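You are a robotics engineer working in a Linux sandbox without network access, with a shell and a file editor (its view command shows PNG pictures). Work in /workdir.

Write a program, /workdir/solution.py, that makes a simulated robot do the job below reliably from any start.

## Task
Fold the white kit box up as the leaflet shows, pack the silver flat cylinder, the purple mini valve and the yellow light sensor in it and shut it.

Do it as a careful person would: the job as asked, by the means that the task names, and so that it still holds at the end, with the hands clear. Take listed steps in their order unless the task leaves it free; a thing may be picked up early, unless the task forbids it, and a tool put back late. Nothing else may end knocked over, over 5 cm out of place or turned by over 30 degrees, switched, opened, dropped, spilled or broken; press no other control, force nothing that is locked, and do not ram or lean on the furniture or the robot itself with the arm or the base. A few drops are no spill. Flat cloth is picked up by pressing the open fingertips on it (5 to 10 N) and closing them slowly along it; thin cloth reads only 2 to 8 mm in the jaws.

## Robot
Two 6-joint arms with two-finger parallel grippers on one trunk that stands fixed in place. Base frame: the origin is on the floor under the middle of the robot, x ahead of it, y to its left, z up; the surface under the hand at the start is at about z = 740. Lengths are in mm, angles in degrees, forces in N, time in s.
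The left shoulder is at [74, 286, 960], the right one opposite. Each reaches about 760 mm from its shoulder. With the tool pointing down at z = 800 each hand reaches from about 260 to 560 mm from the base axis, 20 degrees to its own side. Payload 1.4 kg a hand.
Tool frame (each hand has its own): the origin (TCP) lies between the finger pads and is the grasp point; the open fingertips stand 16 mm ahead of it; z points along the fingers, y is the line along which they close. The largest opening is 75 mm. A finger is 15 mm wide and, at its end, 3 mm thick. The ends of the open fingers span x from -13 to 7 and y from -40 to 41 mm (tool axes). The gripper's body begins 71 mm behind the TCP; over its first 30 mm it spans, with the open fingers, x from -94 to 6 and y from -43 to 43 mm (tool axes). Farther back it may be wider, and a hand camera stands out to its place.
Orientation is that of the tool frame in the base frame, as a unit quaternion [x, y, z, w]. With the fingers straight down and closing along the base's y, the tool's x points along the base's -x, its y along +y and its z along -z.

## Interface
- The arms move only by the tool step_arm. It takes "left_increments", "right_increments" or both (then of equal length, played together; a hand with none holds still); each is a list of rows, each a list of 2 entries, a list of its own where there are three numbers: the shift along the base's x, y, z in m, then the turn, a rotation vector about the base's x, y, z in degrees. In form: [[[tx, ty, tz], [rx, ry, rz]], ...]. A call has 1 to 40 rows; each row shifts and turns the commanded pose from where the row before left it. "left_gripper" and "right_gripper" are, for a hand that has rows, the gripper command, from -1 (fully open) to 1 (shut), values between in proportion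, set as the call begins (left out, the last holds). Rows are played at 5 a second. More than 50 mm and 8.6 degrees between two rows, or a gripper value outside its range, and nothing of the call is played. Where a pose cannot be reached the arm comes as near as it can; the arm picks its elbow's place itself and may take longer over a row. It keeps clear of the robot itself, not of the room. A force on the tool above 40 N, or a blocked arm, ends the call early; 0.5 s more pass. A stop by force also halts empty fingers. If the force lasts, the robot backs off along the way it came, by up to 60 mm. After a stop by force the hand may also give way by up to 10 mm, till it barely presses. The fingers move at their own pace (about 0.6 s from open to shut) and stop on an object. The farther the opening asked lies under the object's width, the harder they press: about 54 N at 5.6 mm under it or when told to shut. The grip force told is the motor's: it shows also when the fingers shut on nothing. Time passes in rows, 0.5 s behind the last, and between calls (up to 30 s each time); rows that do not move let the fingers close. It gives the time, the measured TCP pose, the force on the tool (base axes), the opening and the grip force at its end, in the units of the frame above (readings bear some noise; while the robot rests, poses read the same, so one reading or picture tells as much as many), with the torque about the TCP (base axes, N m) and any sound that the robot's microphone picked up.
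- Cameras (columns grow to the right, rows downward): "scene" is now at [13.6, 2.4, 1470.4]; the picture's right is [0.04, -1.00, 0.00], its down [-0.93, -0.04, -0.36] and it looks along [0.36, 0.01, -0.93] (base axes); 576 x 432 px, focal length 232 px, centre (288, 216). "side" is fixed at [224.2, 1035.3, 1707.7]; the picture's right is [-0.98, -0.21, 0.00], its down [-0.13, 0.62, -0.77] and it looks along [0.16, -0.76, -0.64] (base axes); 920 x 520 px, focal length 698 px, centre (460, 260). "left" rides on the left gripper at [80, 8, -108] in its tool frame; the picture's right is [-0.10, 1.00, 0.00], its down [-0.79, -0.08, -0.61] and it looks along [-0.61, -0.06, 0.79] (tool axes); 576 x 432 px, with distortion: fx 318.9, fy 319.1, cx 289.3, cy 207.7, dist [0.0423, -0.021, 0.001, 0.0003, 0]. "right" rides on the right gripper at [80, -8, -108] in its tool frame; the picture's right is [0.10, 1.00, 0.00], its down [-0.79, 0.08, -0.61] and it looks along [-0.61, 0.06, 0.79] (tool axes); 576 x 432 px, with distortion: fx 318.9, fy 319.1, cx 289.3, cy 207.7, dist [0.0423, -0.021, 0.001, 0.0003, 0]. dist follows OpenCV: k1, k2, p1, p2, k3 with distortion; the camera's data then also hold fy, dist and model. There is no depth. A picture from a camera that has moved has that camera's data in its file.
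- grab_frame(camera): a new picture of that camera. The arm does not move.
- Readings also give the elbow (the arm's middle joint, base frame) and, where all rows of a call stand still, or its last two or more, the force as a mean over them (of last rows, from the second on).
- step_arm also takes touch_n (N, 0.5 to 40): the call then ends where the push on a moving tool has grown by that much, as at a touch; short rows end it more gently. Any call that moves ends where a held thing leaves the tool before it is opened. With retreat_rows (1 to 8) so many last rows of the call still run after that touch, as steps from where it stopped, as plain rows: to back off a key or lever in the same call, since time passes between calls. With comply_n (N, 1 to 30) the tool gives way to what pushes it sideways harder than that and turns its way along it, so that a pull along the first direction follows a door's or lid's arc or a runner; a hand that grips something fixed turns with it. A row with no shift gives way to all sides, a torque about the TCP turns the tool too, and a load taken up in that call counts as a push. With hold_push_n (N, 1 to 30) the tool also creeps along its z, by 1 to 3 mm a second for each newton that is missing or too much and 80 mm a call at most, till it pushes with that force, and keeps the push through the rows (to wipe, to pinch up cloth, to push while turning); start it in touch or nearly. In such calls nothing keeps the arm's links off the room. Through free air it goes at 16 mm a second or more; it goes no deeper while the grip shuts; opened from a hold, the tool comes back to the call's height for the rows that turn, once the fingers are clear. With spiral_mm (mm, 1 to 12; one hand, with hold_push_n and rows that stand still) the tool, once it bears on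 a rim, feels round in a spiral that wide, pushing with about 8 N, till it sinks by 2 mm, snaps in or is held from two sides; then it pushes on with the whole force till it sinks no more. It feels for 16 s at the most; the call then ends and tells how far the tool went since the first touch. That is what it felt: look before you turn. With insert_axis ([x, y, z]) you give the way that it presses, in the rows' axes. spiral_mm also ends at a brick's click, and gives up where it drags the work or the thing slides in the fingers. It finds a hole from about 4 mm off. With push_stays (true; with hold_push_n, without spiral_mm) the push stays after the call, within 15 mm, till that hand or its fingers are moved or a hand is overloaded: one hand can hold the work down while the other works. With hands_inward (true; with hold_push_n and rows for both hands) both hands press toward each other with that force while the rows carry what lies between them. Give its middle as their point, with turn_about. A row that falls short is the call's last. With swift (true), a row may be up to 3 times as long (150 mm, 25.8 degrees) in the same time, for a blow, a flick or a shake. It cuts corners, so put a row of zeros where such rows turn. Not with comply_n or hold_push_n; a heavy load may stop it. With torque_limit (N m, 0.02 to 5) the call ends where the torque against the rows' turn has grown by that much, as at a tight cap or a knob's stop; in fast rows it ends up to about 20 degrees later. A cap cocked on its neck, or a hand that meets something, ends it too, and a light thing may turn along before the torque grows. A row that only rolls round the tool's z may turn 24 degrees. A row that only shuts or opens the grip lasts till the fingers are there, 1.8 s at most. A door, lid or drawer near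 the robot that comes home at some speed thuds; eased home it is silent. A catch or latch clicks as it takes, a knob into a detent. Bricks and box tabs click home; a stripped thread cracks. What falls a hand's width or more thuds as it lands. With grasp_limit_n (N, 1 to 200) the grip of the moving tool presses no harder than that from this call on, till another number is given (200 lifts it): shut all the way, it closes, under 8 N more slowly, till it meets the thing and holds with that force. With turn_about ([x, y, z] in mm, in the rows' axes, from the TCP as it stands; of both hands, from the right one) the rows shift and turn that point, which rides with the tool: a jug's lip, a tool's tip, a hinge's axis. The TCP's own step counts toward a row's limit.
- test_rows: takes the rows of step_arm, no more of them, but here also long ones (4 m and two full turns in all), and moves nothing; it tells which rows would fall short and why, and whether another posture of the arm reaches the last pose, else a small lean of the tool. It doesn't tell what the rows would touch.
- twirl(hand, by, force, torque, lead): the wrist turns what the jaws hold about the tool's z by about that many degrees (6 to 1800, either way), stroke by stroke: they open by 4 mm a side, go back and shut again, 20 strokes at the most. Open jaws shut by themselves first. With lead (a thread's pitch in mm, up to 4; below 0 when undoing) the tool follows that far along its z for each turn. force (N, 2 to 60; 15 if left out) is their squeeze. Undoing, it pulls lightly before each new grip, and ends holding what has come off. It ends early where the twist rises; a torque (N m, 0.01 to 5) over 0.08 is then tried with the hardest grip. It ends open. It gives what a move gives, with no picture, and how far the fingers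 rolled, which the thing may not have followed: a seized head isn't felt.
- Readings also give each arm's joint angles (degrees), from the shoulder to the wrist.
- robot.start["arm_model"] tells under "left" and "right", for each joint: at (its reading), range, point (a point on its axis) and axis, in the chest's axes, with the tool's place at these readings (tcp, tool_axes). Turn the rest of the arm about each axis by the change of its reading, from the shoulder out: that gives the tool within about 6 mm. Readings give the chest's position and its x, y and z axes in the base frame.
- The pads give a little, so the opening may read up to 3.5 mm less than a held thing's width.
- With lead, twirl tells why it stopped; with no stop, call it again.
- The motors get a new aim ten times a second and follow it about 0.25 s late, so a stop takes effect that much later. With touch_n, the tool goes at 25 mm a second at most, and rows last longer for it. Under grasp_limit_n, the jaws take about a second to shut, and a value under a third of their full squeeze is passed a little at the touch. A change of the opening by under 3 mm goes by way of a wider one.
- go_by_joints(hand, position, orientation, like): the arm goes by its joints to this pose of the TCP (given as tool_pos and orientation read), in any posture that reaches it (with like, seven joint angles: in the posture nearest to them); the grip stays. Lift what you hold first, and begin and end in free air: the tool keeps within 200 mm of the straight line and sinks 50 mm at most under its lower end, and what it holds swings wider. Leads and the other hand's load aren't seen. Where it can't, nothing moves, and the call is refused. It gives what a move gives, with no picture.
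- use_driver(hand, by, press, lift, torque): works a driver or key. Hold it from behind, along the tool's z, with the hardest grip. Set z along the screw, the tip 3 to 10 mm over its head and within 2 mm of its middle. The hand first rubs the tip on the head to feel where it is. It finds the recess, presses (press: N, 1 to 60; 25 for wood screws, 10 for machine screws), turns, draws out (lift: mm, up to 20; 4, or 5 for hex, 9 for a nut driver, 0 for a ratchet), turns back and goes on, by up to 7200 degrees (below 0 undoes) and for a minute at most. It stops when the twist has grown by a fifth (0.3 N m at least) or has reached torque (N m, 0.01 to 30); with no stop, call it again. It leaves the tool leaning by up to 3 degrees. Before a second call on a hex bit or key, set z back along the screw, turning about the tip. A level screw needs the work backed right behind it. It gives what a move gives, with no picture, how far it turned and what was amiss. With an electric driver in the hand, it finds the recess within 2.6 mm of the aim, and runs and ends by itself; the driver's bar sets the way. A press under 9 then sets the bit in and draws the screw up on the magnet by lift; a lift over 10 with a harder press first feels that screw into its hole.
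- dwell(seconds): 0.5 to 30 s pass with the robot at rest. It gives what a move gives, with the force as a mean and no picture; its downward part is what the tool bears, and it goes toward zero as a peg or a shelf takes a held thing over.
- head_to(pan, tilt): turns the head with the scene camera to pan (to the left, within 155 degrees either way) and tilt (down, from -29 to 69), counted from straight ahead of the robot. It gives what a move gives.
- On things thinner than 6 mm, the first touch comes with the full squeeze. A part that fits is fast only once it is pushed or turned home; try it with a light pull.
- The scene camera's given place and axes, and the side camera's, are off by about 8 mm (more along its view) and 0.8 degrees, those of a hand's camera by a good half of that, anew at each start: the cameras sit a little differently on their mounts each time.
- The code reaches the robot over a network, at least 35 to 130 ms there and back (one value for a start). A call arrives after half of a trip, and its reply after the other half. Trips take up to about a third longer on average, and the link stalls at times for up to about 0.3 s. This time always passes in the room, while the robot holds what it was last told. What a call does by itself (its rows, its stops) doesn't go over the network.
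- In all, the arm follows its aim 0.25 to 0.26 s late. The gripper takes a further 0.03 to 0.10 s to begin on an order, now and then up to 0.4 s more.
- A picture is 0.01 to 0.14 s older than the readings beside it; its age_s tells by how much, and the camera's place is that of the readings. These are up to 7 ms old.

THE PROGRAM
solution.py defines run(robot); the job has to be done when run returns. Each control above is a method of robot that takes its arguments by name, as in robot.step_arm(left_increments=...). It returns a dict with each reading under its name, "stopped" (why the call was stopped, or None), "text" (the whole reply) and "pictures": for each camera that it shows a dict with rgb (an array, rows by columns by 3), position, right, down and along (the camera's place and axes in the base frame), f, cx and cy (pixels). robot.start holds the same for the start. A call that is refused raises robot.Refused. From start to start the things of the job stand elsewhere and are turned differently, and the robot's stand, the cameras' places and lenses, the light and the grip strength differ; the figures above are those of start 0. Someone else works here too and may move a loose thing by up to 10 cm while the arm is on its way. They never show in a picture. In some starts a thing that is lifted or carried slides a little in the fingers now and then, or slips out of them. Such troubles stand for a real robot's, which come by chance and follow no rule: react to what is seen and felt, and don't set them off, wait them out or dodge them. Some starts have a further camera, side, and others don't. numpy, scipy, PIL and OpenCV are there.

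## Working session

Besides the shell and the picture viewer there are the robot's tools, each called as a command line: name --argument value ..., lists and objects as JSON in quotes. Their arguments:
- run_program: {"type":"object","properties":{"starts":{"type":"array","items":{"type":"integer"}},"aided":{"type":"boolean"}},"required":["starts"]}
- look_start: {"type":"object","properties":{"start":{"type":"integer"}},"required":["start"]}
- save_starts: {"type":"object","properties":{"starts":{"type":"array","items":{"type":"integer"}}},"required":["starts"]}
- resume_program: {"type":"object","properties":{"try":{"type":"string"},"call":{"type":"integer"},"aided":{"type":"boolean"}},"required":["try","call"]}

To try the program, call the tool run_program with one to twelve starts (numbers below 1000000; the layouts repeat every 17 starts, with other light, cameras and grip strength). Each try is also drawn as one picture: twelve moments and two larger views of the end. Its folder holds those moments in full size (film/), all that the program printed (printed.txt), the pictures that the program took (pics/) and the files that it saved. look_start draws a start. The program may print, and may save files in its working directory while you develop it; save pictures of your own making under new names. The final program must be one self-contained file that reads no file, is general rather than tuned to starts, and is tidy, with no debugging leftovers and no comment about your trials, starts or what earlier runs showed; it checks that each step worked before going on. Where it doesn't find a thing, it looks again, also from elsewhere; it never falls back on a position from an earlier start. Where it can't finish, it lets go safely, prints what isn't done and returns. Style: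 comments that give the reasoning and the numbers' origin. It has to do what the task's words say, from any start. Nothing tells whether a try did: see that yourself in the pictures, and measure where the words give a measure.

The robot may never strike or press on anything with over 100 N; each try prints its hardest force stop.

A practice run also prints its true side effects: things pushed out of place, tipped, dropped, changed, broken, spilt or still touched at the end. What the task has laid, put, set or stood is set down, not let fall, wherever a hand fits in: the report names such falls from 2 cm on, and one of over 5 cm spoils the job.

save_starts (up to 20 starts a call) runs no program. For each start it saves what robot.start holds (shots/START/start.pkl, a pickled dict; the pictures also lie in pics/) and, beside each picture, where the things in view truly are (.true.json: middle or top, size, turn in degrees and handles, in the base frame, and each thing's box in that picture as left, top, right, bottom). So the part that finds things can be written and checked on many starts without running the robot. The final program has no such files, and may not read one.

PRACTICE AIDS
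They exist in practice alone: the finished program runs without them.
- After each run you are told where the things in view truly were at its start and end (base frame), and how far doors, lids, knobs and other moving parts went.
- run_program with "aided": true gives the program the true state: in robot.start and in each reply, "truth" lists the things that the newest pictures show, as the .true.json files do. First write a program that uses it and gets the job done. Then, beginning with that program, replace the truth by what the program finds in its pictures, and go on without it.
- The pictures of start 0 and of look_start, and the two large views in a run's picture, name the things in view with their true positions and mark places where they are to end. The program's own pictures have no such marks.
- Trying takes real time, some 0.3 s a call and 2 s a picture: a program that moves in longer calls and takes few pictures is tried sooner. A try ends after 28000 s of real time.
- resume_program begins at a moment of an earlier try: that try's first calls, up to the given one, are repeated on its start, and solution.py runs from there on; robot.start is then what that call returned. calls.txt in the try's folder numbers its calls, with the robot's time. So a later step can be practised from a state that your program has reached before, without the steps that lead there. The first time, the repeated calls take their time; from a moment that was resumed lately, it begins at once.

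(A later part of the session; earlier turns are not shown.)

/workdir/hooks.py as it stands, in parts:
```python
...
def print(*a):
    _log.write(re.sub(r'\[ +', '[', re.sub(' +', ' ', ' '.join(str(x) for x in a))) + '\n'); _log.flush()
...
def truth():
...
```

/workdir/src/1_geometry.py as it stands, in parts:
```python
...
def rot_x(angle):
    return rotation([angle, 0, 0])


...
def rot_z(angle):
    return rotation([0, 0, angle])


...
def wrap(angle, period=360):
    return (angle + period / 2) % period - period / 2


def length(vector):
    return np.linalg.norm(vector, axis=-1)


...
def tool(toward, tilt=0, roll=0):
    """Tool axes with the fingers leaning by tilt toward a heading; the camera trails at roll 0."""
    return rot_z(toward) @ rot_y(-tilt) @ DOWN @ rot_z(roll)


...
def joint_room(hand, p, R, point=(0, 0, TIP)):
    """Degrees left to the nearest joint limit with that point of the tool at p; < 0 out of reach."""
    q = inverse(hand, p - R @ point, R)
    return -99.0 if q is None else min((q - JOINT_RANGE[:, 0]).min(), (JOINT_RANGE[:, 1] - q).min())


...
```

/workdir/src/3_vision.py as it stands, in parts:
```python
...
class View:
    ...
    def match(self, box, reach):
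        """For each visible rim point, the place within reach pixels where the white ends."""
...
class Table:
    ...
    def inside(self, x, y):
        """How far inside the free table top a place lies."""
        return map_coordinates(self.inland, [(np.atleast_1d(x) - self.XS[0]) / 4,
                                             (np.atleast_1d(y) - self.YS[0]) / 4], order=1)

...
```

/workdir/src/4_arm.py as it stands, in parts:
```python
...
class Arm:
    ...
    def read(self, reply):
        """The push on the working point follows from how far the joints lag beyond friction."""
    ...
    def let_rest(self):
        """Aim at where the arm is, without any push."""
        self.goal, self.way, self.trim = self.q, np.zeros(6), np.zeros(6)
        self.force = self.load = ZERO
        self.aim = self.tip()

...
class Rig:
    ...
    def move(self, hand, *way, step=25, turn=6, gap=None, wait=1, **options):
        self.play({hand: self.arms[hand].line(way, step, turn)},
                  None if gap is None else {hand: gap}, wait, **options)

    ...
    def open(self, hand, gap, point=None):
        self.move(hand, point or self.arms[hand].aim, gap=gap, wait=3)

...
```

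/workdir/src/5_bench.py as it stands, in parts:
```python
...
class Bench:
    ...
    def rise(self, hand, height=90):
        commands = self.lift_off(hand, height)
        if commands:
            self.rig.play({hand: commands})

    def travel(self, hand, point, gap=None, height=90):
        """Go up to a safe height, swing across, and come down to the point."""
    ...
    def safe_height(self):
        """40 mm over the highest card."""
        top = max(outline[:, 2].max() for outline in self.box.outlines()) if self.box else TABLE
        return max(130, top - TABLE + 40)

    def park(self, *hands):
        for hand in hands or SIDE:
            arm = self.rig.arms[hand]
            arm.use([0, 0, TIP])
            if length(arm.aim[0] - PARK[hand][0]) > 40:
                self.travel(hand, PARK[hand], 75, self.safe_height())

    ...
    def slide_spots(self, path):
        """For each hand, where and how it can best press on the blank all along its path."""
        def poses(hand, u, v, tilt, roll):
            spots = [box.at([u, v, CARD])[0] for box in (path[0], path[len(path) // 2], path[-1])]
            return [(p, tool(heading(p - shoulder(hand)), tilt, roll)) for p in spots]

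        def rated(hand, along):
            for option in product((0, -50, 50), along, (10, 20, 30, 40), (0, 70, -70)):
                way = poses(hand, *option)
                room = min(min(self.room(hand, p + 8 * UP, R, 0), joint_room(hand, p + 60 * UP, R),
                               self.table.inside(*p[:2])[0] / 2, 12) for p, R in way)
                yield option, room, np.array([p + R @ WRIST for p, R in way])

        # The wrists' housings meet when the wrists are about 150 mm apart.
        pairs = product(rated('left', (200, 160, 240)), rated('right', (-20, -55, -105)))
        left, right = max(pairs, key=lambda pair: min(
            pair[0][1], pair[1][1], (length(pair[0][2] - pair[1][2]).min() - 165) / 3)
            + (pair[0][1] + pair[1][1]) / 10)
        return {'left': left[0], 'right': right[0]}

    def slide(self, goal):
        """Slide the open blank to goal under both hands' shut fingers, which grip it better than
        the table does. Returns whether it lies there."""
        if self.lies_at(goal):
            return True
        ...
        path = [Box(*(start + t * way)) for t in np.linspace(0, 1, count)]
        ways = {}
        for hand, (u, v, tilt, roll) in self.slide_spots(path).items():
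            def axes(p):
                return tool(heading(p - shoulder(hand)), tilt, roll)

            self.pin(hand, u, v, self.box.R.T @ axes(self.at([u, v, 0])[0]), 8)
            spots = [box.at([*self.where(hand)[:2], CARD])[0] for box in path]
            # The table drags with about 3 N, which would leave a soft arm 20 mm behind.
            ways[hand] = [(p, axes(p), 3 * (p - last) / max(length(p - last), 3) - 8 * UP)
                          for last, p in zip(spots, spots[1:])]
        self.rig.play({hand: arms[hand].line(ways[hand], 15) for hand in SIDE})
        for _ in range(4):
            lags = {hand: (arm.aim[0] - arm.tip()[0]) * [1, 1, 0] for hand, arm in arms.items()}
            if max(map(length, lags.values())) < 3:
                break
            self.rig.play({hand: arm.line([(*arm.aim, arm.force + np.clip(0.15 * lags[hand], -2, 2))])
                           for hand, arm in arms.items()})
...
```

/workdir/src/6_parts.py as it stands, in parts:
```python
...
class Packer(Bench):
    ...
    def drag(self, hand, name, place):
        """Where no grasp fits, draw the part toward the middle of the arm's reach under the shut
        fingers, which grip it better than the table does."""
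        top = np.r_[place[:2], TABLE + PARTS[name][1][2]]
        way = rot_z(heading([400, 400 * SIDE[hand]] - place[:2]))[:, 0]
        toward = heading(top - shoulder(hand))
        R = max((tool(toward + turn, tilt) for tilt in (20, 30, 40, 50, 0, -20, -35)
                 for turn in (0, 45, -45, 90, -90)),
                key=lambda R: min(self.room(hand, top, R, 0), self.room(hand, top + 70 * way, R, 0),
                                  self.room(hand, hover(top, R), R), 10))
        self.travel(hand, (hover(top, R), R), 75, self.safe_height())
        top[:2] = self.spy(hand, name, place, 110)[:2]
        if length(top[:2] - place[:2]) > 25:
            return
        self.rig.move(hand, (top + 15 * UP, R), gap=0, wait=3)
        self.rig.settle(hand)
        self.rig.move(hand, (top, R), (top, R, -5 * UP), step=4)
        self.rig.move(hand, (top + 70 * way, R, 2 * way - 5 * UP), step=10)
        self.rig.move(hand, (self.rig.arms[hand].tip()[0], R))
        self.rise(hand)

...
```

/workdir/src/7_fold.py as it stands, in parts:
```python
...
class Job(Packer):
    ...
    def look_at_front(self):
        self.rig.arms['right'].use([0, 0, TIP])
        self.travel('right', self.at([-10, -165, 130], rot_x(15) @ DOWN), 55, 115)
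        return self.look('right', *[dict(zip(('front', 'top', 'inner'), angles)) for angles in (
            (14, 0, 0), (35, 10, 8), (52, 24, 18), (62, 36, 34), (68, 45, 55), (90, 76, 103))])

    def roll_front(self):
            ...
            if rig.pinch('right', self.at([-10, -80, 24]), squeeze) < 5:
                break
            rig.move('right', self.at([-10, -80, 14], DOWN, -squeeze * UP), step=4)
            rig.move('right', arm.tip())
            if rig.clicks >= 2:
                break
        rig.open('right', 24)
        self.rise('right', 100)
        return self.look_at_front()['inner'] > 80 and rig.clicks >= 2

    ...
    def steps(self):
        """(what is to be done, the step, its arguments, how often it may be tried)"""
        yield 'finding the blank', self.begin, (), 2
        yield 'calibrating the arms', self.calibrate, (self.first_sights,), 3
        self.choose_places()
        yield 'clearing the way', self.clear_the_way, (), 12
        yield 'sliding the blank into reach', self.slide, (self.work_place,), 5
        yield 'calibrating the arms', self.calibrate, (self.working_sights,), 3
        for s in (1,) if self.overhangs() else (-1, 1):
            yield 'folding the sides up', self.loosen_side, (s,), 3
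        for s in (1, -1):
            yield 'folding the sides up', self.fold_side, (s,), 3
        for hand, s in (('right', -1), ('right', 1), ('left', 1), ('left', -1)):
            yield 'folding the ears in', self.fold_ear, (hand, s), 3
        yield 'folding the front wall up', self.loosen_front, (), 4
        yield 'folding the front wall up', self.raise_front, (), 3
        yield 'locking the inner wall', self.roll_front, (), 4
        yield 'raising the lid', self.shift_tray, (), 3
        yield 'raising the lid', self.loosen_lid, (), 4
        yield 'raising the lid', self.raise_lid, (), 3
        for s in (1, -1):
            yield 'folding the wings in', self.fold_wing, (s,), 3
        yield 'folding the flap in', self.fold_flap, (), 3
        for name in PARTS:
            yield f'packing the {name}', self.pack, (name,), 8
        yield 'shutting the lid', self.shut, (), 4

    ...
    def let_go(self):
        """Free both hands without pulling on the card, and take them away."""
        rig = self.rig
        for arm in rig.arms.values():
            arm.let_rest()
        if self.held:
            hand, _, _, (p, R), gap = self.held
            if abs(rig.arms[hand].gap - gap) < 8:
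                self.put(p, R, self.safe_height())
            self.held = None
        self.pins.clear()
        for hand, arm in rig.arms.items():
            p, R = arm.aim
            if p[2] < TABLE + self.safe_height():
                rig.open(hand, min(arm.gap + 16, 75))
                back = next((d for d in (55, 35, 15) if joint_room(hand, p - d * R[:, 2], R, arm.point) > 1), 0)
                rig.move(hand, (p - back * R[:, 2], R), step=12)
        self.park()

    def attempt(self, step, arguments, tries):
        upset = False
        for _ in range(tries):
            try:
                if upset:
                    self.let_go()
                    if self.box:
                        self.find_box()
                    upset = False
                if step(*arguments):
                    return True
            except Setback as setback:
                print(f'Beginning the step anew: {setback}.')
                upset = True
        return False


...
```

```bash
cd /workdir && cat > e.py <<'EOF'
def _run(robot, job):
    rig = job.rig; arm = rig.arms['right']; d = -1
    def tb():
        t = D.spy.truth['white kit box']; return Box(t['centre'][0], -t['centre'][1], wrap(180 - t['yaw']))
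    for name, R, gap, pt, push in (('shut t20 18N', tool(30, 20), 0, [4, 0, TIP], 18), ('shut t20 4N', tool(30, 20), 0, [4, 0, TIP], 4), ('shut t20', tool(30, 20), 0, [4, 0, TIP], 8),
                         ('open t0', tool(30, 0), 25, [0, 0, TIP], 8), ('shut t-10', tool(30, -10), 0, [-3, 0, TIP], 8), ('open t20', tool(30, 20), 25, [4, 0, TIP], 8), ('side 30', rot_z(-40) @ rot_x(30) @ DOWN, 0, [0, 0, TIP], 8), ('side 30 open', rot_z(-40) @ rot_x(30) @ DOWN, 30, [0, -15, TIP], 8),
                         ('t50', tool(30, 50), 0, [6, 0, TIP], 8)):
      try:
        job.rise('right'); arm.use(pt); S = [0, -160, 3]; p = job.at(S)[0]
        job.travel('right', (p + 40 * UP, R), gap, 40); rig.move('right', (p + 8 * UP, R)); rig.move('right', (p, R), (p, R, -push * UP), step=4)
        a, b = arm.tip()[0], tb().at(S)[0]; w = np.array([0, d, 0.]); d = -d
        rig.move('right', (p + 20 * w, R, 0.5 * push * w - push * UP), (p + 80 * w, R, 0.5 * push * w - push * UP), step=6)
        print('RESULT', name, 'tip', arm.tip()[0] - a, 'box', tb().at(S)[0] - b, 'F', arm.load)
        job.box = tb(); rig.move('right', (arm.tip()[0], R))
      except Setback as e: print('RESULT', name, e); job.let_go()
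    job.rise('right')
EOF
X=e.py ./build dev 99 055_start11 3
```

```text
STEP 3 slide call 48
```

resume_program --try "055_start11" --call 48 --aided true

```text
start 11: the program ran to its end; ended at 224 s after 54 calls; force stops 0; side effects: none; picture: runs/058_start11/film.png
truly, at the start (base frame, mm): white kit box middle [479.0, -99.0, 741.0], turned -136.0 degrees; silver flat cylinder middle [380.0, 427.0, 749.0], turned -16.0 degrees; white kit box inside top [480.0, -100.0, 743.0], turned -136.0 degrees; purple mini valve middle [409.0, -312.0, 749.0], turned -151.0 degrees; yellow light sensor middle [374.0, -413.0, 749.0], turned 142.0 degrees; white kit box inner wall middle [367.0, 16.0, 741.0], turned to 0.0 degrees (shut 90.0, open 0.0); white kit box wall top middle [386.0, -4.0, 741.0], turned to -0.0 degrees (shut 90.0, open 0.0); white kit box right side middle [396.0, -180.0, 741.0], turned to 0.0 degrees (shut 90.0, open 0.0); white kit box front wall middle [405.0, -23.0, 741.0], turned to -0.0 degrees (shut 90.0, open 0.0); white kit box right front ear middle [321.0, -103.0, 741.0], turned to -0.0 degrees (shut 90.0, open 0.0); white kit box left front ear middle [486.0, 59.0, 741.0], turned to -0.0 degrees (shut 90.0, open 0.0); white kit box right back ear middle [470.0, -255.0, 741.0], turned to 0.0 degrees (shut 90.0, open 0.0); white kit box back wall middle [553.0, -174.0, 741.0], turned to -0.0 degrees (shut 90.0, open 0.0); white kit box left side middle [561.0, -18.0, 741.0], turned to 0.0 degrees (shut 90.0, open 0.0); white kit box right lid wing middle [550.0, -322.0, 741.0], turned to 0.0 degrees (shut 90.0, open 0.0); white kit box lid middle [623.0, -246.0, 741.0], turned to 0.0 degrees (shut 90.0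, open 0.0)
truly, at the end (base frame, mm): white kit box middle [513.0, -107.0, 742.0], turned -140.0 degrees; silver flat cylinder middle [380.0, 427.0, 749.0], turned -16.0 degrees; white kit box inside top [514.0, -109.0, 743.0], turned -140.0 degrees; purple mini valve middle [412.0, -504.0, 749.0], turned 149.0 degrees; yellow light sensor middle [374.0, -413.0, 749.0], turned 142.0 degrees; white kit box inner wall middle [411.0, 16.0, 742.0], turned to 0.1 degrees (shut 90.0, open 0.0); white kit box wall top middle [428.0, -5.0, 742.0], turned to 0.0 degrees (shut 90.0, open 0.0); white kit box front wall middle [445.0, -26.0, 742.0], turned to -0.1 degrees (shut 90.0, open 0.0); white kit box left front ear middle [533.0, 49.0, 742.0], turned to 0.1 degrees (shut 90.0, open 0.0); white kit box right front ear middle [356.0, -99.0, 742.0], turned to 0.0 degrees (shut 90.0, open 0.0); white kit box left side middle [602.0, -33.0, 742.0], turned to 0.2 degrees (shut 90.0, open 0.0); white kit box right side middle [424.0, -181.0, 742.0], turned to 0.1 degrees (shut 90.0, open 0.0); white kit box back wall middle [581.0, -189.0, 741.0], turned to 0.0 degrees (shut 90.0, open 0.0); white kit box left back ear middle [669.0, -114.0, 742.0], turned to 0.1 degrees (shut 90.0, open 0.0); white kit box right back ear middle [492.0, -262.0, 742.0], turned to 0.1 degrees (shut 90.0, open 0.0); box leaflet middle [839.0, 21.0, 873.0], turned -79.0 degrees
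truly, parts that move: white kit box inner wall turns from 90 (shut) to 0 (open) degrees: 0 at the start, 0 to 0.2 on the way, 0.1 at the end; white kit box wall top turns from 90 (shut) to 0 (open) degrees: -0 at the start, -0.1 to -0 on the way, 0 at the end; white kit box right side turns from 90 (shut) to 0 (open) degrees: 0 at the start, 0 to 0.1 on the way, 0.1 at the end; white kit box front wall turns from 90 (shut) to 0 (open) degrees: -0 at the start, -0.1 to -0 on the way, -0.1 at the end; white kit box right front ear turns from 90 (shut) to 0 (open) degrees: -0 at the start, -0 to -0 on the way, 0 at the end; white kit box left front ear turns from 90 (shut) to 0 (open) degrees: -0 at the start, -0 to 0.2 on the way, 0.1 at the end; white kit box right back ear turns from 90 (shut) to 0 (open) degrees: 0 at the start, 0 to 0.1 on the way, 0.1 at the end; white kit box back wall turns from 90 (shut) to 0 (open) degrees: -0 at the start, -0 to -0 on the way, 0 at the end
```

```bash
cd /workdir && grep -h "RESULT\|Error\|Setback" runs/058*/log.txt | cut -c1-200
```

```text
RESULT shut t20 18N tip [7.8 -75.5 0.6] box [3.2 -66.7 0. ] F [-0.5 -8.9 -17.8]
RESULT shut t20 4N tip [5.6 81.5 0.3] box [5. 65.6 0. ] F [-0.3 2.2 -4.1]
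RESULT shut t20 tip [4.9 -73.7 0.5] box [3.2 -70.4 0. ] F [-0.6 -4.5 -6.5]
RESULT open t0 tip [3.3 81.8 0.6] box [3.7 67.5 0. ] F [-0. 3.9 -8.2]
RESULT shut t-10 tip [12.3 -71.7 -0.4] box [8.6 -66. 0. ] F [-0.8 -4.8 -8.6]
RESULT open t20 tip [4.5 83.7 0.1] box [7.4 64.2 0. ] F [-0.1 3.9 -8.1]
RESULT side 30 tip [5.8 -80.1 0. ] box [2. -75.5 0. ] F [-1. -4.3 -6.6]
RESULT side 30 open tip [7.6 87.5 0.3] box [11.2 85.9 0. ] F [-0.7 3.5 -9.8]
RESULT t50 tip [-6.9 -73.4 -2.5] box [0. 0. 0.] F [0.8 -4.5 -9. ]
```

```bash
cd /workdir && cat > e.py <<'EOF'
def _run(robot, job):
    rig = job.rig; arm = rig.arms['right']; d = -1
    job.pin('left', -50, 105, job.box.R.T @ tool(-20, 25), 30)
    def tb():
        t = D.spy.truth['white kit box']; return Box(t['centre'][0], -t['centre'][1], wrap(180 - t['yaw']))
    for name, R, gap, pt in (('t10', tool(42, 10), 0, [4, 0, TIP]), ('t0', tool(42, 0), 0, [0, 0, TIP]), ('t25', tool(42, 25), 0, [4, 0, TIP]), ('side 10', tool(42, 10, -90), 0, [0, 0, TIP]), ('side 20', tool(42, 20, -90), 0, [0, 0, TIP]),
                         ('side 35', tool(42, 35, -90), 0, [0, 0, TIP]), ('side 25 r60', tool(42, 25, -60), 0, [0, 0, TIP]), ('side 25 r110', tool(42, 25, -110), 0, [0, 0, TIP])):
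      try:
        push = 8; job.rise('right'); arm.use(pt); S = [0, -150, 3]; p = job.at(S)[0]; w = job.box.R[:, 0]; p = p - 20 * w
        job.travel('right', (p + 40 * UP, R), gap, 40); rig.move('right', (p + 8 * UP, R)); rig.move('right', (p, R), (p, R, -push * UP), step=4); out = []
        for e, f in ((45, 4), (-5, -4)):
            a = arm.tip()[0]; rig.move('right', (p + e * w, R, f * w - push * UP), step=4); out += ['tip', round((arm.tip()[0] - a) @ w), 'F', arm.load @ job.box.R]
        print('RESULT', name, *out, tb().place)
        job.box = tb(); rig.move('right', (arm.tip()[0], R))
      except Setback as e: print('RESULT', name, e); arm.let_rest()
    job.rise('right'); job.rise('left')
EOF
X=e.py ./build dev 99 055_start11 3
```

```text
STEP 3 slide call 48
```

resume_program --try "055_start11" --call 48 --aided true

```text
start 11: the program ran to its end; ended at 119 s after 6 calls; force stops 0; side effects: kit box back is still touched; picture: runs/059_start11/film.png
truly, at the start (base frame, mm): white kit box middle [479.0, -99.0, 741.0], turned -136.0 degrees; silver flat cylinder middle [380.0, 427.0, 749.0], turned -16.0 degrees; white kit box inside top [480.0, -100.0, 743.0], turned -136.0 degrees; purple mini valve middle [409.0, -312.0, 749.0], turned -151.0 degrees; yellow light sensor middle [374.0, -413.0, 749.0], turned 142.0 degrees; white kit box inner wall middle [367.0, 16.0, 741.0], turned to 0.0 degrees (shut 90.0, open 0.0); white kit box wall top middle [386.0, -4.0, 741.0], turned to -0.0 degrees (shut 90.0, open 0.0); white kit box right side middle [396.0, -180.0, 741.0], turned to 0.0 degrees (shut 90.0, open 0.0); white kit box front wall middle [405.0, -23.0, 741.0], turned to -0.0 degrees (shut 90.0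, open 0.0); white kit box right front ear middle [321.0, -103.0, 741.0], turned to -0.0 degrees (shut 90.0, open 0.0); white kit box left front ear middle [486.0, 59.0, 741.0], turned to -0.0 degrees (shut 90.0, open 0.0); white kit box right back ear middle [470.0, -255.0, 741.0], turned to 0.0 degrees (shut 90.0, open 0.0); white kit box back wall middle [553.0, -174.0, 741.0], turned to -0.0 degrees (shut 90.0, open 0.0); white kit box left side middle [561.0, -18.0, 741.0], turned to 0.0 degrees (shut 90.0, open 0.0); white kit box right lid wing middle [550.0, -322.0, 741.0], turned to 0.0 degrees (shut 90.0, open 0.0); white kit box lid middle [623.0, -246.0, 741.0], turned to 0.0 degrees (shut 90.0, open 0.0)
truly, at the end (base frame, mm): white kit box middle [479.0, -99.0, 741.0], turned -136.0 degrees; silver flat cylinder middle [380.0, 427.0, 749.0], turned -16.0 degrees; white kit box inside top [480.0, -100.0, 743.0], turned -136.0 degrees; purple mini valve middle [412.0, -504.0, 749.0], turned 149.0 degrees; yellow light sensor middle [374.0, -413.0, 749.0], turned 142.0 degrees; white kit box back wall middle [553.0, -174.0, 741.0], turned to -0.0 degrees (shut 90.0, open 0.0); white kit box right back ear middle [470.0, -255.0, 742.0], turned to 0.1 degrees (shut 90.0, open 0.0); white kit box lid middle [623.0, -246.0, 742.0], turned to 0.2 degrees (shut 90.0, open 0.0); white kit box right lid wing middle [550.0, -322.0, 742.0], turned to 0.1 degrees (shut 90.0, open 0.0); white kit box right side middle [396.0, -180.0, 742.0], turned to 0.1 degrees (shut 90.0, open 0.0); white kit box left back ear middle [635.0, -93.0, 742.0], turned to 0.0 degrees (shut 90.0, open 0.0); white kit box left lid wing middle [701.0, -174.0, 742.0], turned to 0.0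 degrees (shut 90.0, open 0.0); white kit box left side middle [561.0, -18.0, 742.0], turned to 0.0 degrees (shut 90.0, open 0.0); white kit box lid flap middle [690.0, -314.0, 742.0], turned to -0.0 degrees (shut 90.0, open 0.0); white kit box front wall middle [405.0, -23.0, 742.0], turned to -0.0 degrees (shut 90.0, open 0.0); white kit box right front ear middle [321.0, -103.0, 742.0], turned to -0.0 degrees (shut 90.0, open 0.0)
truly, parts that move: white kit box inner wall turns from 90 (shut) to 0 (open) degrees: 0 at the start, 0 to 0 on the way, 0 at the end; white kit box wall top turns from 90 (shut) to 0 (open) degrees: -0 at the start, -0 to -0 on the way, -0 at the end; white kit box right side turns from 90 (shut) to 0 (open) degrees: 0 at the start, 0 to 0.1 on the way, 0.1 at the end; white kit box front wall turns from 90 (shut) to 0 (open) degrees: -0 at the start, -0 to -0 on the way, -0 at the end; white kit box right front ear turns from 90 (shut) to 0 (open) degrees: -0 at the start, -0 to -0 on the way, -0 at the end; white kit box left front ear turns from 90 (shut) to 0 (open) degrees: -0 at the start, -0 to -0 on the way, -0 at the end; white kit box right back ear turns from 90 (shut) to 0 (open) degrees: 0 at the start, 0 to 0.1 on the way, 0.1 at the end; white kit box back wall turns from 90 (shut) to 0 (open) degrees: -0 at the start, -0 to -0 on the way, -0 at the end
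```

```bash
cd /workdir && grep -h "RESULT\|Error\|Setback" runs/059*/log.txt | cut -c1-200
```

```text
 raise Setback(reply['stopped'] or 'an arm fell short of its pose')
<run_path>.Setback: stopped in row 12 (right hand): the arm was blocked (hand on something outside); the commanded pose is now the measured one
```

```bash
cd /workdir && cut -c1-260 runs/059*/log.txt | head -24 | grep -v "File\|\^\|~"; tail -3 runs/059*/calls.txt | cut -c1-300
```

```text
 49 pin/travel:996 l[-52 102 89] e[-2 -3 -1] F[0 0 0] g0 box=(479,99,-44,1) cylinder=(380,-427,-164,9) valve=(412,504,31,9) sensor=(374,413,38,9) back=0 back_ear-=0 lid=0 wing-=0 side-=0 back_ear+=0 wing+=0 side+=0 flap=0 front=0 front_ear-=0
 50 pin:997 l[-52 103 14] e[-2 -2 0] F[1 0 -1] g0 
 51 pin:998 l[-52 103 10] e[-2 -2 -4] F[0 0 0] g0 
 52 pin:998 l[-50 104 12] e[0 -1 -2] F[-2 -1 6] g0 
 53 pin:998 l[-50 104 12] e[0 -1 -2] F[-3 -1 7] g0 
 54 pin:999 l[-40 110 11] e[10 5 8] F[-1 0 -30] g0 NOTE ['stopped in row 12 (right hand): the arm was blocked (hand on something outside); the commanded pose is now the measured one']
Traceback (most recent call last):
52 114.3 s step_arm
53 115.3 s step_arm
54 118.8 s step_arm
```

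```bash
cd /workdir && sed -i 's/tool(-20, 25), 30)/tool(-20, 25), 20)/' e.py && X=e.py ./build dev 99 055_start11 3
```

```text
STEP 3 slide call 48
```

resume_program --try "055_start11" --call 48 --aided true

```text
start 11: the program ran to its end; ended at 252 s after 63 calls; force stops 0; side effects: none; picture: runs/060_start11/film.png
truly, at the start (base frame, mm): white kit box middle [479.0, -99.0, 741.0], turned -136.0 degrees; silver flat cylinder middle [380.0, 427.0, 749.0], turned -16.0 degrees; white kit box inside top [480.0, -100.0, 743.0], turned -136.0 degrees; purple mini valve middle [409.0, -312.0, 749.0], turned -151.0 degrees; yellow light sensor middle [374.0, -413.0, 749.0], turned 142.0 degrees; white kit box inner wall middle [367.0, 16.0, 741.0], turned to 0.0 degrees (shut 90.0, open 0.0); white kit box wall top middle [386.0, -4.0, 741.0], turned to -0.0 degrees (shut 90.0, open 0.0); white kit box right side middle [396.0, -180.0, 741.0], turned to 0.0 degrees (shut 90.0, open 0.0); white kit box front wall middle [405.0, -23.0, 741.0], turned to -0.0 degrees (shut 90.0, open 0.0); white kit box right front ear middle [321.0, -103.0, 741.0], turned to -0.0 degrees (shut 90.0, open 0.0); white kit box left front ear middle [486.0, 59.0, 741.0], turned to -0.0 degrees (shut 90.0, open 0.0); white kit box right back ear middle [470.0, -255.0, 741.0], turned to 0.0 degrees (shut 90.0, open 0.0); white kit box back wall middle [553.0, -174.0, 741.0], turned to -0.0 degrees (shut 90.0, open 0.0); white kit box left side middle [561.0, -18.0, 741.0], turned to 0.0 degrees (shut 90.0, open 0.0); white kit box right lid wing middle [550.0, -322.0, 741.0], turned to 0.0 degrees (shut 90.0, open 0.0); white kit box lid middle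 [623.0, -246.0, 741.0], turned to 0.0 degrees (shut 90.0, open 0.0)
truly, at the end (base frame, mm): white kit box middle [520.0, -100.0, 742.0], turned -153.0 degrees; silver flat cylinder middle [380.0, 427.0, 749.0], turned -16.0 degrees; white kit box inside top [521.0, -101.0, 743.0], turned -153.0 degrees; purple mini valve middle [412.0, -504.0, 749.0], turned 149.0 degrees; yellow light sensor middle [374.0, -413.0, 749.0], turned 142.0 degrees; white kit box inner wall middle [448.0, 43.0, 741.0], turned to 0.1 degrees (shut 90.0, open 0.0); white kit box right back ear middle [466.0, -246.0, 742.0], turned to 0.2 degrees (shut 90.0, open 0.0); white kit box back wall middle [569.0, -194.0, 741.0], turned to 0.0 degrees (shut 90.0, open 0.0); white kit box wall top middle [460.0, 19.0, 742.0], turned to -0.1 degrees (shut 90.0, open 0.0); white kit box front wall middle [472.0, -5.0, 742.0], turned to -0.1 degrees (shut 90.0, open 0.0); white kit box right front ear middle [369.0, -57.0, 742.0], turned to -0.0 degrees (shut 90.0, open 0.0); white kit box right side middle [417.0, -152.0, 742.0], turned to 0.1 degrees (shut 90.0, open 0.0); white kit box right lid wing middle [522.0, -334.0, 742.0], turned to 0.2 degrees (shut 90.0, open 0.0); white kit box lid middle [614.0, -283.0, 742.0], turned to 0.0 degrees (shut 90.0, open 0.0); white kit box left front ear middle [574.0, 49.0, 742.0], turned to -0.0 degrees (shut 90.0, open 0.0); white kit box left back ear middle [671.0, -141.0, 742.0], turned to 0.2 degrees (shut 90.0, open 0.0)
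truly, parts that move: white kit box inner wall turns from 90 (shut) to 0 (open) degrees: 0 at the start, 0 to 0.2 on the way, 0.1 at the end; white kit box wall top turns from 90 (shut) to 0 (open) degrees: -0 at the start, -0.2 to -0 on the way, -0.1 at the end; white kit box right side turns from 90 (shut) to 0 (open) degrees: 0 at the start, 0 to 0.1 on the way, 0.1 at the end; white kit box front wall turns from 90 (shut) to 0 (open) degrees: -0 at the start, -0.1 to -0 on the way, -0.1 at the end; white kit box right front ear turns from 90 (shut) to 0 (open) degrees: -0 at the start, -0 to -0 on the way, -0 at the end; white kit box left front ear turns from 90 (shut) to 0 (open) degrees: -0 at the start, -0 to -0 on the way, -0 at the end; white kit box right back ear turns from 90 (shut) to 0 (open) degrees: 0 at the start, 0 to 0.2 on the way, 0.2 at the end; white kit box back wall turns from 90 (shut) to 0 (open) degrees: -0 at the start, -0 to -0 on the way, 0 at the end
```

```bash
cd /workdir && grep -h "RESULT\|Error\|Setback" runs/060*/log.txt | cut -c1-200
```

```text
RESULT t10 tip 24 F [7.1 -0.3 -8.8] tip -18 F [-6. 0. -7.7] [480. 99. -44.]
RESULT t0 tip 27 F [7.2 -0.5 -9.2] tip -21 F [-6.6 0.1 -7.8] [481. 98. -44.]
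RESULT t25 tip 21 F [7.3 0.1 -10. ] tip -14 F [-6.1 -0.4 -7. ] [482. 98. -43.]
RESULT side 10 tip 17 F [8.8 0.6 -13.4] tip -12 F [-6.1 -0.4 -7.6] [487. 98. -41.]
RESULT side 20 tip 17 F [9. 2.5 -15.1] tip -19 F [-6. -1.8 -4.5] [493. 97. -39.]
RESULT side 35 tip 31 F [6.9 1.2 -11.3] tip -26 F [-7.3 -3. -4. ] [505. 98. -34.]
RESULT side 25 r60 tip 21 F [8.4 1. -12.5] tip -17 F [-6. -0.8 -6.2] [512. 98. -31.]
RESULT side 25 r110 tip 20 F [9.1 2. -13.7] tip -18 F [-6.9 -1.7 -3.9] [521. 100. -27.]
```

```bash
cd /workdir && python3 - <<'EOF'
s=open('src/5_bench.py').read()
old=s[s.index("        def rated(hand, along):"):s.index("        return {'left': left[0]")]
new='''        def rated(hand, along):
            for option in product((0, -55, 55), along, (12, 24, 36), (80, -80, 0)):
                way = poses(hand, *option)
                room = min(min(self.room(hand, p + 8 * UP, R, 0), joint_room(hand, p + 60 * UP, R),
                               self.table.inside(*p[:2])[0] / 2, 12) for p, R in way)
                yield option, room, np.array([p + R @ WRIST for p, R in way])

        def merit(pair):
            # The wrists' housings meet when the wrists are about 150 mm apart. The table resists
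            # a turn at the pressed panels' corners, so the fingers need a long lever between them.
            (left, left_room, left_wrist), (right, right_room, right_wrist) = pair
            apart = (length(left_wrist - right_wrist).min() - 165) / 3
            return min(left_room, right_room, apart, 7) + (left_room + right_room) / 10 + (
                left[1] - right[1] - left[2] - right[2]) / 60

        left, right = max(product(rated('left', (303, 250, 200, 160)),
                                  rated('right', (-160, -105, -50))), key=merit)
'''
s=s.replace(old,new)
s=s.replace("""            # The table drags with about 3 N, which would leave a soft arm 20 mm behind.
            ways[hand] = [(p, axes(p), 3 * (p - last)""","""            # The table drags with half the push, which would leave a soft arm 25 mm behind.
            ways[hand] = [(p, axes(p), 4 * (p - last)""")
open('src/5_bench.py','w').write(s)
s=open('src/7_fold.py').read()
s=s.replace("self.slide, (self.work_place,), 5","self.slide, (self.work_place,), 7")
s=s.replace("return self.look_at_front()['inner'] > 80 and rig.clicks >= 2","""if rig.clicks < 2:
            self.look_at_front()
        return rig.clicks >= 2""")
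old=s[s.index("        self.pins.clear()\n"):s.index("    def attempt(")]
new='''        for hand, arm in rig.arms.items():
            p, R = arm.aim
            if hand not in self.pins and p[2] < TABLE + self.safe_height():
                rig.open(hand, min(arm.gap + 16, 75))
                back = next((d for d in (55, 35, 15) if joint_room(hand, p - d * R[:, 2], R, arm.point) > 1), 0)
                rig.move(hand, (p - back * R[:, 2], R), step=12)
        self.park()

'''
s=s.replace(old,new)
open('src/7_fold.py','w').write(s)
s=open('src/6_parts.py').read()
s=s.replace("for tilt in (20, 30, 40, 50, 0, -20, -35)\n                 for turn in (0, 45, -45, 90, -90)),","for tilt in (20, 30, 38, 0, -20, -35)\n                 for turn in (0, 45, -45, 90, -90)),")
open('src/6_parts.py','w').write(s)
EOF
for s in 7 11 14 8; do python3 dry.py $s 2>&1 | grep "^slide\|SETB\|never\|Error" | cut -c1-150 | sed 's/ [lr]:[a-z+-]*([a-z_]*:[0-9]*)//g' > /tmp/d$s.txt & [ $s = 11 ] && wait; done; wait; cat /tmp/d{7,11,14,8}.txt; ./build dev
```

```text
slide(array([368, -95,   6 joint 9 plate 3!(slide:257/pin:95[ -94  -43 -101]) table 23
slide(array([376., -65.,   joint 9 plate 32 table 19
slide(array([368, -65,   0 joint 9 plate 40 table 23
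slide(array([364., -65.,   joint 9 table 23
```

run_program --starts '[9,11]' --aided true

```text
start 9: the program ran to its end; ended at 1078 s after 438 calls; force stops 0; side effects: none; picture: runs/061_start9/film.png
truly, at the start (base frame, mm): white kit box middle [349.0, -75.0, 741.0], turned 2.0 degrees; silver flat cylinder middle [301.0, 320.0, 749.0], turned -109.0 degrees; white kit box inside top [349.0, -74.0, 743.0], turned 2.0 degrees; purple mini valve middle [376.0, -560.0, 749.0], turned -61.0 degrees; yellow light sensor middle [538.0, -286.0, 749.0], turned 55.0 degrees; white kit box inner wall middle [354.0, -235.0, 741.0], turned to 0.0 degrees (shut 90.0, open 0.0); white kit box left back ear middle [230.0, 26.0, 741.0], turned to 0.0 degrees (shut 90.0, open 0.0); white kit box wall top middle [353.0, -209.0, 741.0], turned to -0.0 degrees (shut 90.0, open 0.0); white kit box front wall middle [352.0, -181.0, 741.0], turned to -0.0 degrees (shut 90.0, open 0.0); white kit box back wall middle [346.0, 30.0, 741.0], turned to -0.0 degrees (shut 90.0, open 0.0); white kit box left lid wing middle [237.0, 131.0, 741.0], turned to 0.0 degrees (shut 90.0, open 0.0); white kit box left side middle [233.0, -79.0, 741.0], turned to 0.0 degrees (shut 90.0, open 0.0); white kit box left front ear middle [237.0, -186.0, 741.0], turned to -0.0 degrees (shut 90.0, open 0.0); white kit box lid middle [343.0, 131.0, 741.0], turned to 0.0 degrees (shut 90.0, open 0.0); white kit box right front ear middle [468.0, -179.0, 741.0], turned to -0.0 degrees (shut 90.0, open 0.0); white kit box right back ear middle [461.0, 33.0, 741.0], turned to 0.0 degrees (shut 90.0, open 0.0)
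truly, at the end (base frame, mm): white kit box middle [366.0, -73.0, 741.0], turned 4.0 degrees; silver flat cylinder middle [283.0, 381.0, 749.0], turned -160.0 degrees; white kit box inside top [366.0, -71.0, 743.0], turned 4.0 degrees; purple mini valve middle [376.0, -560.0, 749.0], turned -61.0 degrees; yellow light sensor middle [461.0, -371.0, 749.0], turned -8.0 degrees
truly, parts that move: white kit box inner wall turns from 90 (shut) to 0 (open) degrees: 0 at the start, -0.1 to 12.5 on the way, 1 at the end; white kit box left back ear turns from 90 (shut) to 0 (open) degrees: 0 at the start, -32.3 to 155.7 on the way, 90.9 at the end; white kit box wall top turns from 90 (shut) to 0 (open) degrees: -0 at the start, -0.2 to 80.9 on the way, 44.5 at the end; white kit box front wall turns from 90 (shut) to 0 (open) degrees: -0 at the start, -0 to 90.6 on the way, 24.3 at the end; white kit box back wall turns from 90 (shut) to 0 (open) degrees: -0 at the start, -0.5 to 11.3 on the way, 0.2 at the end; white kit box left lid wing turns from 90 (shut) to 0 (open) degrees: 0 at the start, 0 to 4.3 on the way, 0.8 at the end; white kit box left side turns from 90 (shut) to 0 (open) degrees: 0 at the start, -0.1 to 147.7 on the way, 88.4 at the end; white kit box left front ear turns from 90 (shut) to 0 (open) degrees: -0 at the start, -32.3 to 155.4 on the way, 92.7 at the end

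start 11: the program ran to its end; ended at 624 s after 232 calls; force stops 0; side effects: none; picture: runs/061_start11/film.png
truly, at the start (base frame, mm): white kit box middle [479.0, -99.0, 741.0], turned -136.0 degrees; silver flat cylinder middle [380.0, 427.0, 749.0], turned -16.0 degrees; white kit box inside top [480.0, -100.0, 743.0], turned -136.0 degrees; purple mini valve middle [409.0, -312.0, 749.0], turned -151.0 degrees; yellow light sensor middle [374.0, -413.0, 749.0], turned 142.0 degrees; white kit box inner wall middle [367.0, 16.0, 741.0], turned to 0.0 degrees (shut 90.0, open 0.0); white kit box wall top middle [386.0, -4.0, 741.0], turned to -0.0 degrees (shut 90.0, open 0.0); white kit box right side middle [396.0, -180.0, 741.0], turned to 0.0 degrees (shut 90.0, open 0.0); white kit box front wall middle [405.0, -23.0, 741.0], turned to -0.0 degrees (shut 90.0, open 0.0); white kit box right front ear middle [321.0, -103.0, 741.0], turned to -0.0 degrees (shut 90.0, open 0.0); white kit box left front ear middle [486.0, 59.0, 741.0], turned to -0.0 degrees (shut 90.0, open 0.0); white kit box right back ear middle [470.0, -255.0, 741.0], turned to 0.0 degrees (shut 90.0, open 0.0); white kit box back wall middle [553.0, -174.0, 741.0], turned to -0.0 degrees (shut 90.0, open 0.0); white kit box left side middle [561.0, -18.0, 741.0], turned to 0.0 degrees (shut 90.0, open 0.0); white kit box right lid wing middle [550.0, -322.0, 741.0], turned to 0.0 degrees (shut 90.0, open 0.0); white kit box lid middle [623.0, -246.0, 741.0], turned to 0.0 degrees (shut 90.0, open 0.0)
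truly, at the end (base frame, mm): white kit box middle [366.0, 68.0, 741.0], turned -178.0 degrees; silver flat cylinder middle [380.0, 427.0, 749.0], turned -16.0 degrees; white kit box inside top [366.0, 66.0, 743.0], turned -178.0 degrees; purple mini valve middle [430.0, -484.0, 749.0], turned 153.0 degrees; yellow light sensor middle [374.0, -413.0, 749.0], turned 142.0 degrees
truly, parts that move: white kit box inner wall turns from 90 (shut) to 0 (open) degrees: 0 at the start, 0 to 0.1 on the way, 0.1 at the end; white kit box wall top turns from 90 (shut) to 0 (open) degrees: -0 at the start, -0.1 to -0 on the way, -0.1 at the end; white kit box right side turns from 90 (shut) to 0 (open) degrees: 0 at the start, -3.5 to 5.6 on the way, 0.2 at the end; white kit box front wall turns from 90 (shut) to 0 (open) degrees: -0 at the start, -0.1 to 1.7 on the way, 0.2 at the end; white kit box right front ear turns from 90 (shut) to 0 (open) degrees: -0 at the start, -0 to 0.1 on the way, 0 at the end; white kit box left front ear turns from 90 (shut) to 0 (open) degrees: -0 at the start, -26 to 0.1 on the way, -11.5 at the end; white kit box right back ear turns from 90 (shut) to 0 (open) degrees: 0 at the start, 0 to 0.1 on the way, 0 at the end; white kit box back wall turns from 90 (shut) to 0 (open) degrees: -0 at the start, -0 to 11.4 on the way, 0.2 at the end
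```

```bash
cd /workdir && cat > sm <<'EOF'
#!/bin/bash
# sm RUN [from_step]: steps, looks and setbacks of a run, compactly
for d in /workdir/runs/$1*; do echo "== $(basename $d)"; awk -v k=${2:-0} '/^STEP/{on=($2>=k)} on||/^END|^Not|Error/' $d/log.txt | grep -v "^ [0-9]* [a-z_/]*:[0-9]* [lr]\[.*[^]]$\|SIGHT\|^DONE" | python3 -c "
import sys,re
o=''
for l in sys.stdin:
    l=l.rstrip()
    if l.startswith('STEP'): o+='\n'+l[5:].replace(' call ','@').replace(\"'\",'')
    elif ' LOOK ' in l:
        m=re.match(r' (\d+) LOOK (\w)\w* d \[.*?\] err (\[.*?\]|\?) ?(.*?) ?(\d+/\d+)',l); e=[float(x) for x in m[3].strip('[]').split()] if m[3]!='?' else [0,0,0]
        o+=f' |{m[1]}{m[2]} '+(str([round(x) for x in e]).replace(' ','') if max(map(abs,e[:2]))>3.5 or abs(e[2])>1.5 else '')+m[4]+' '+m[5]
    elif ' PART ' in l:
        m=re.match(r' (\d+) PART \w+ \w+ (\w)\w* (\[.*?\]|None) (.*)',l)
        try: a=[float(x) for x in m[3].strip('[]').split()]; t=eval(m[4]); o+=f' {m[2]}{m[1]}({a[0]-t[0]:.0f},{a[1]-t[1]:.0f},{(a[2]-t[2]+90)%180-90:.0f})'
        except Exception: o+=f' {m[2]}{m[1]}{m[3]}{m[4]}'
    elif l.startswith('FAILED'): o+=' FAILED'
    elif 'heard' in l and 'click' in l: o+=' click'
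    else: o+='\n  '+l[:230]
print(o.strip())"; done
EOF
chmod +x sm; ./sm 061
```

```text
== 061_start11
0 begin@0
1 calibrate@8
2 clear_the_way@27 v28(1,9,2) s28(-3,11,4) c28(22,7,38) v30(-2,8,2) FAILED
2 clear_the_way@43 v46(-8,11,6) s46(-3,11,7) c46(21,5,17)
3 slide@46 FAILED
3 slide@68
4 calibrate@85
5 loosen_side[1]@122
   125 loosen_side/pin:1470 l[117 -1 11] e[1 -6 8] F[0 1 -21] g0 box=(366,-69,-2,1) NOTE ['stopped in row 9 (right hand): the arm was blocked (hand on something outside); the commanded pose is now the measured one']
  Beginning the step anew: stopped in row 9 (right hand): the arm was blocked (hand on something outside); the commanded pose is now the measured one.
5 loosen_side[1]@130 |138r [1,4,1]side-=-0(0) 228/253 |153r [5,4,0]side+=12(11) 295/304
6 fold_side[1]@155 |163r [5,6,1]side+=12(11) 253/264 |176r [5,4,1]side+=65(82) 168/216 FAILED
6 fold_side[1]@176 |178r [6,4,0]side+=76(82) 174/214 |186r [3,4,0]side+=86(87) 171/200
7 fold_side[-1]@186 |188r side-=1(1) 166/179 |199r [1,5,1]side-=-0(0) 176/212 FAILED
7 fold_side[-1]@199 |201r [1,4,1]side-=10(0) 145/176 |212r [3,5,1]side-=14(1) 168/213 FAILED
7 fold_side[-1]@212 |214r side-=13(1) 136/176 |227r [3,6,2]side-=15(0) 168/209 FAILED
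  Not done: folding the sides up, and all that comes after it.
  END 232 {'box': (366, -68, -2, 1), 'cylinder': (380, -427, -164, 9), 'valve': (430, 484, 27, 9), 'sensor': (374, 413, 38, 9)}
== 061_start9
0 begin@0
1 calibrate@5
2 clear_the_way@24 v25(-22,7,-2) s25(-13,-8,-1) c25(19,15,-11) s27(0,6,-4) s29(0,4,-4) FAILED
2 clear_the_way@41 v44(-23,8,-2) s44(-20,2,-7) c44(18,15,-11) c46(8,1,-2) c48(9,1,-5) FAILED
2 clear_the_way@63 v66(-22,7,-2) s66(-20,2,-7) c66(25,12,10)
3 slide@66 FAILED
3 slide@91
4 calibrate@116
5 loosen_side[-1]@153 |160r side+=0(0) 248/254 |172r side-=9(9) 243/248
6 loosen_side[1]@174 |182r side-=9(9) 238/240 |195r side+=11(11) 248/291
7 fold_side[1]@197 |204r side+=11(11) 220/273 |214r side+=87(87) 145/186
8 fold_side[-1]@214 |216r side-=13(13) 179/193 |227r side-=86(88) 152/172
9 fold_ear[right, -1]@227 |238r front ear-=-12(-15) side-=86(88) 124/137 |248r front ear-=0(91) side-=89(88) 192/321 FAILED
9 fold_ear[right, -1]@248 |250r front ear-=0(91) side-=89(88) 127/150 |260r front ear-=90(93) side-=92(77) 186/295
10 fold_ear[right, 1]@260 |262r front ear+=-12(-12) side+=88(87) 90/178 |274r front ear+=72(90) side+=87(87) 135/154 FAILED
10 fold_ear[right, 1]@274 |276r front ear+=72(90) side+=87(87) 133/173 |285r front ear+=72(90) side+=87(87) 139/157 FAILED
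10 fold_ear[right, 1]@285 |287r front ear+=72(90) side+=87(87) 133/174 |296r front ear+=90(90) side+=87(87) 135/152
11 fold_ear[left, 1]@296 |304l [-4,5,-2]back ear+=-12(-12) side+=92(87) 80/264 |316l back ear+=90(87) side+=86(87) 127/144
12 fold_ear[left, -1]@316 |318l back ear-=-18(-15) side-=94(77) 113/147 |330l back ear-=90(91) side-=89(89) 157/243
13 loosen_front@330 |341r [-4,-1,0] 141/267 |350r front=12(12) 111/232
14 raise_front@350 |359r front=68(44) inner=55(1) top=45(42) 68/149
15 roll_front@359 |378r front=68(24) inner=55(1) top=45(45) 67/151 FAILED
15 roll_front@378 |396r [-4,-5,-1]front=68(24) inner=55(1) top=45(45) 67/151 FAILED
15 roll_front@396 |414r [-4,-4,-1]front=68(24) inner=55(1) top=45(45) 67/149 FAILED
15 roll_front@414 |433r [-3,-4,-1]front=68(24) inner=55(1) top=45(44) 66/150 FAILED
  Not done: locking the inner wall, and all that comes after it.
  END 438 {'box': (366, -73, 4, 1), 'cylinder': (283, 381, -160, 9), 'valve': (376, -560, -61, 9), 'sensor': (461, -371, -8, 9)}
```

```bash
cd /workdir
awk '/^STEP 7/{n++} n==1' runs/061_start11/log.txt | cut -c1-170; sed -n '/^STEP 5/,/ 125 /p' runs/061_start11/log.txt | head -5 | cut -c1-150
```

```text
STEP 7 fold_side[-1] call 186
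 187 fold_side/over_side:1504 r[-149 -46 86] e[0 -1 1] F[0 0 -2] g56 
 188 LOOK right d [-1.6 -0.6 0.1] err [1.4 3.4 0.3] side-=1(1) 166/179 
 189 fold_side:1518 r[-153 -48 18] e[-4 -3 -4] F[0 0 1] g56 
 190 fold_side:1519 r[-149 -44 23] e[0 1 1] F[0 0 3] g56 
 191 fold_side:1521 r[-153 -53 -3] e[-5 -8 0] F[0 2 -7] g56 side-=-3
 192 fold_side:1522 r[-138 -47 -4] e[0 -2 -1] F[8 1 -2] g57 box=(365,-68,-2,1)
 193 fold_side:1523 r[-93 -24 30] e[43 21 19] F[2 1 -5] g56 box=(366,-68,-2,1) side-=0
 194 fold_side:1529 r[-58 -37 49] e[35 8 7] F[0 0 1] g56 
 195 fold_side:1530 r[-37 -50 23] e[24 -5 -2] F[0 1 1] g56 
 197 fold_side:1532 r[-105 -44 46] e[4 1 2] F[0 0 -2] g56 
 198 fold_side/rise:1533 r[-105 -44 89] e[3 1 4] F[0 0 -1] g56 
 199 LOOK right d [1.5 1.1 0.7] err [0.9 4.6 1. ] side-=-0(0) 176/212 
FAILED 7 fold_side[-1]
STEP 5 loosen_side[1] call 122
 123 loosen_side/pin:1470 l[116 5 90] e[0 0 0] F[-1 1 1] g0 
 124 loosen_side/pin:1470 l[115 5 15] e[-1 0 1] F[0 0 0] g0 
 125 loosen_side/pin:1470 l[117 -1 11] e[1 -6 8] F[0 1 -21] g0 box=(366,-69,-2,1) NOTE ['stopped in row 9 (right hand): the arm was blocked (hand on s
STEP 5 loosen_side[1] call 130
```

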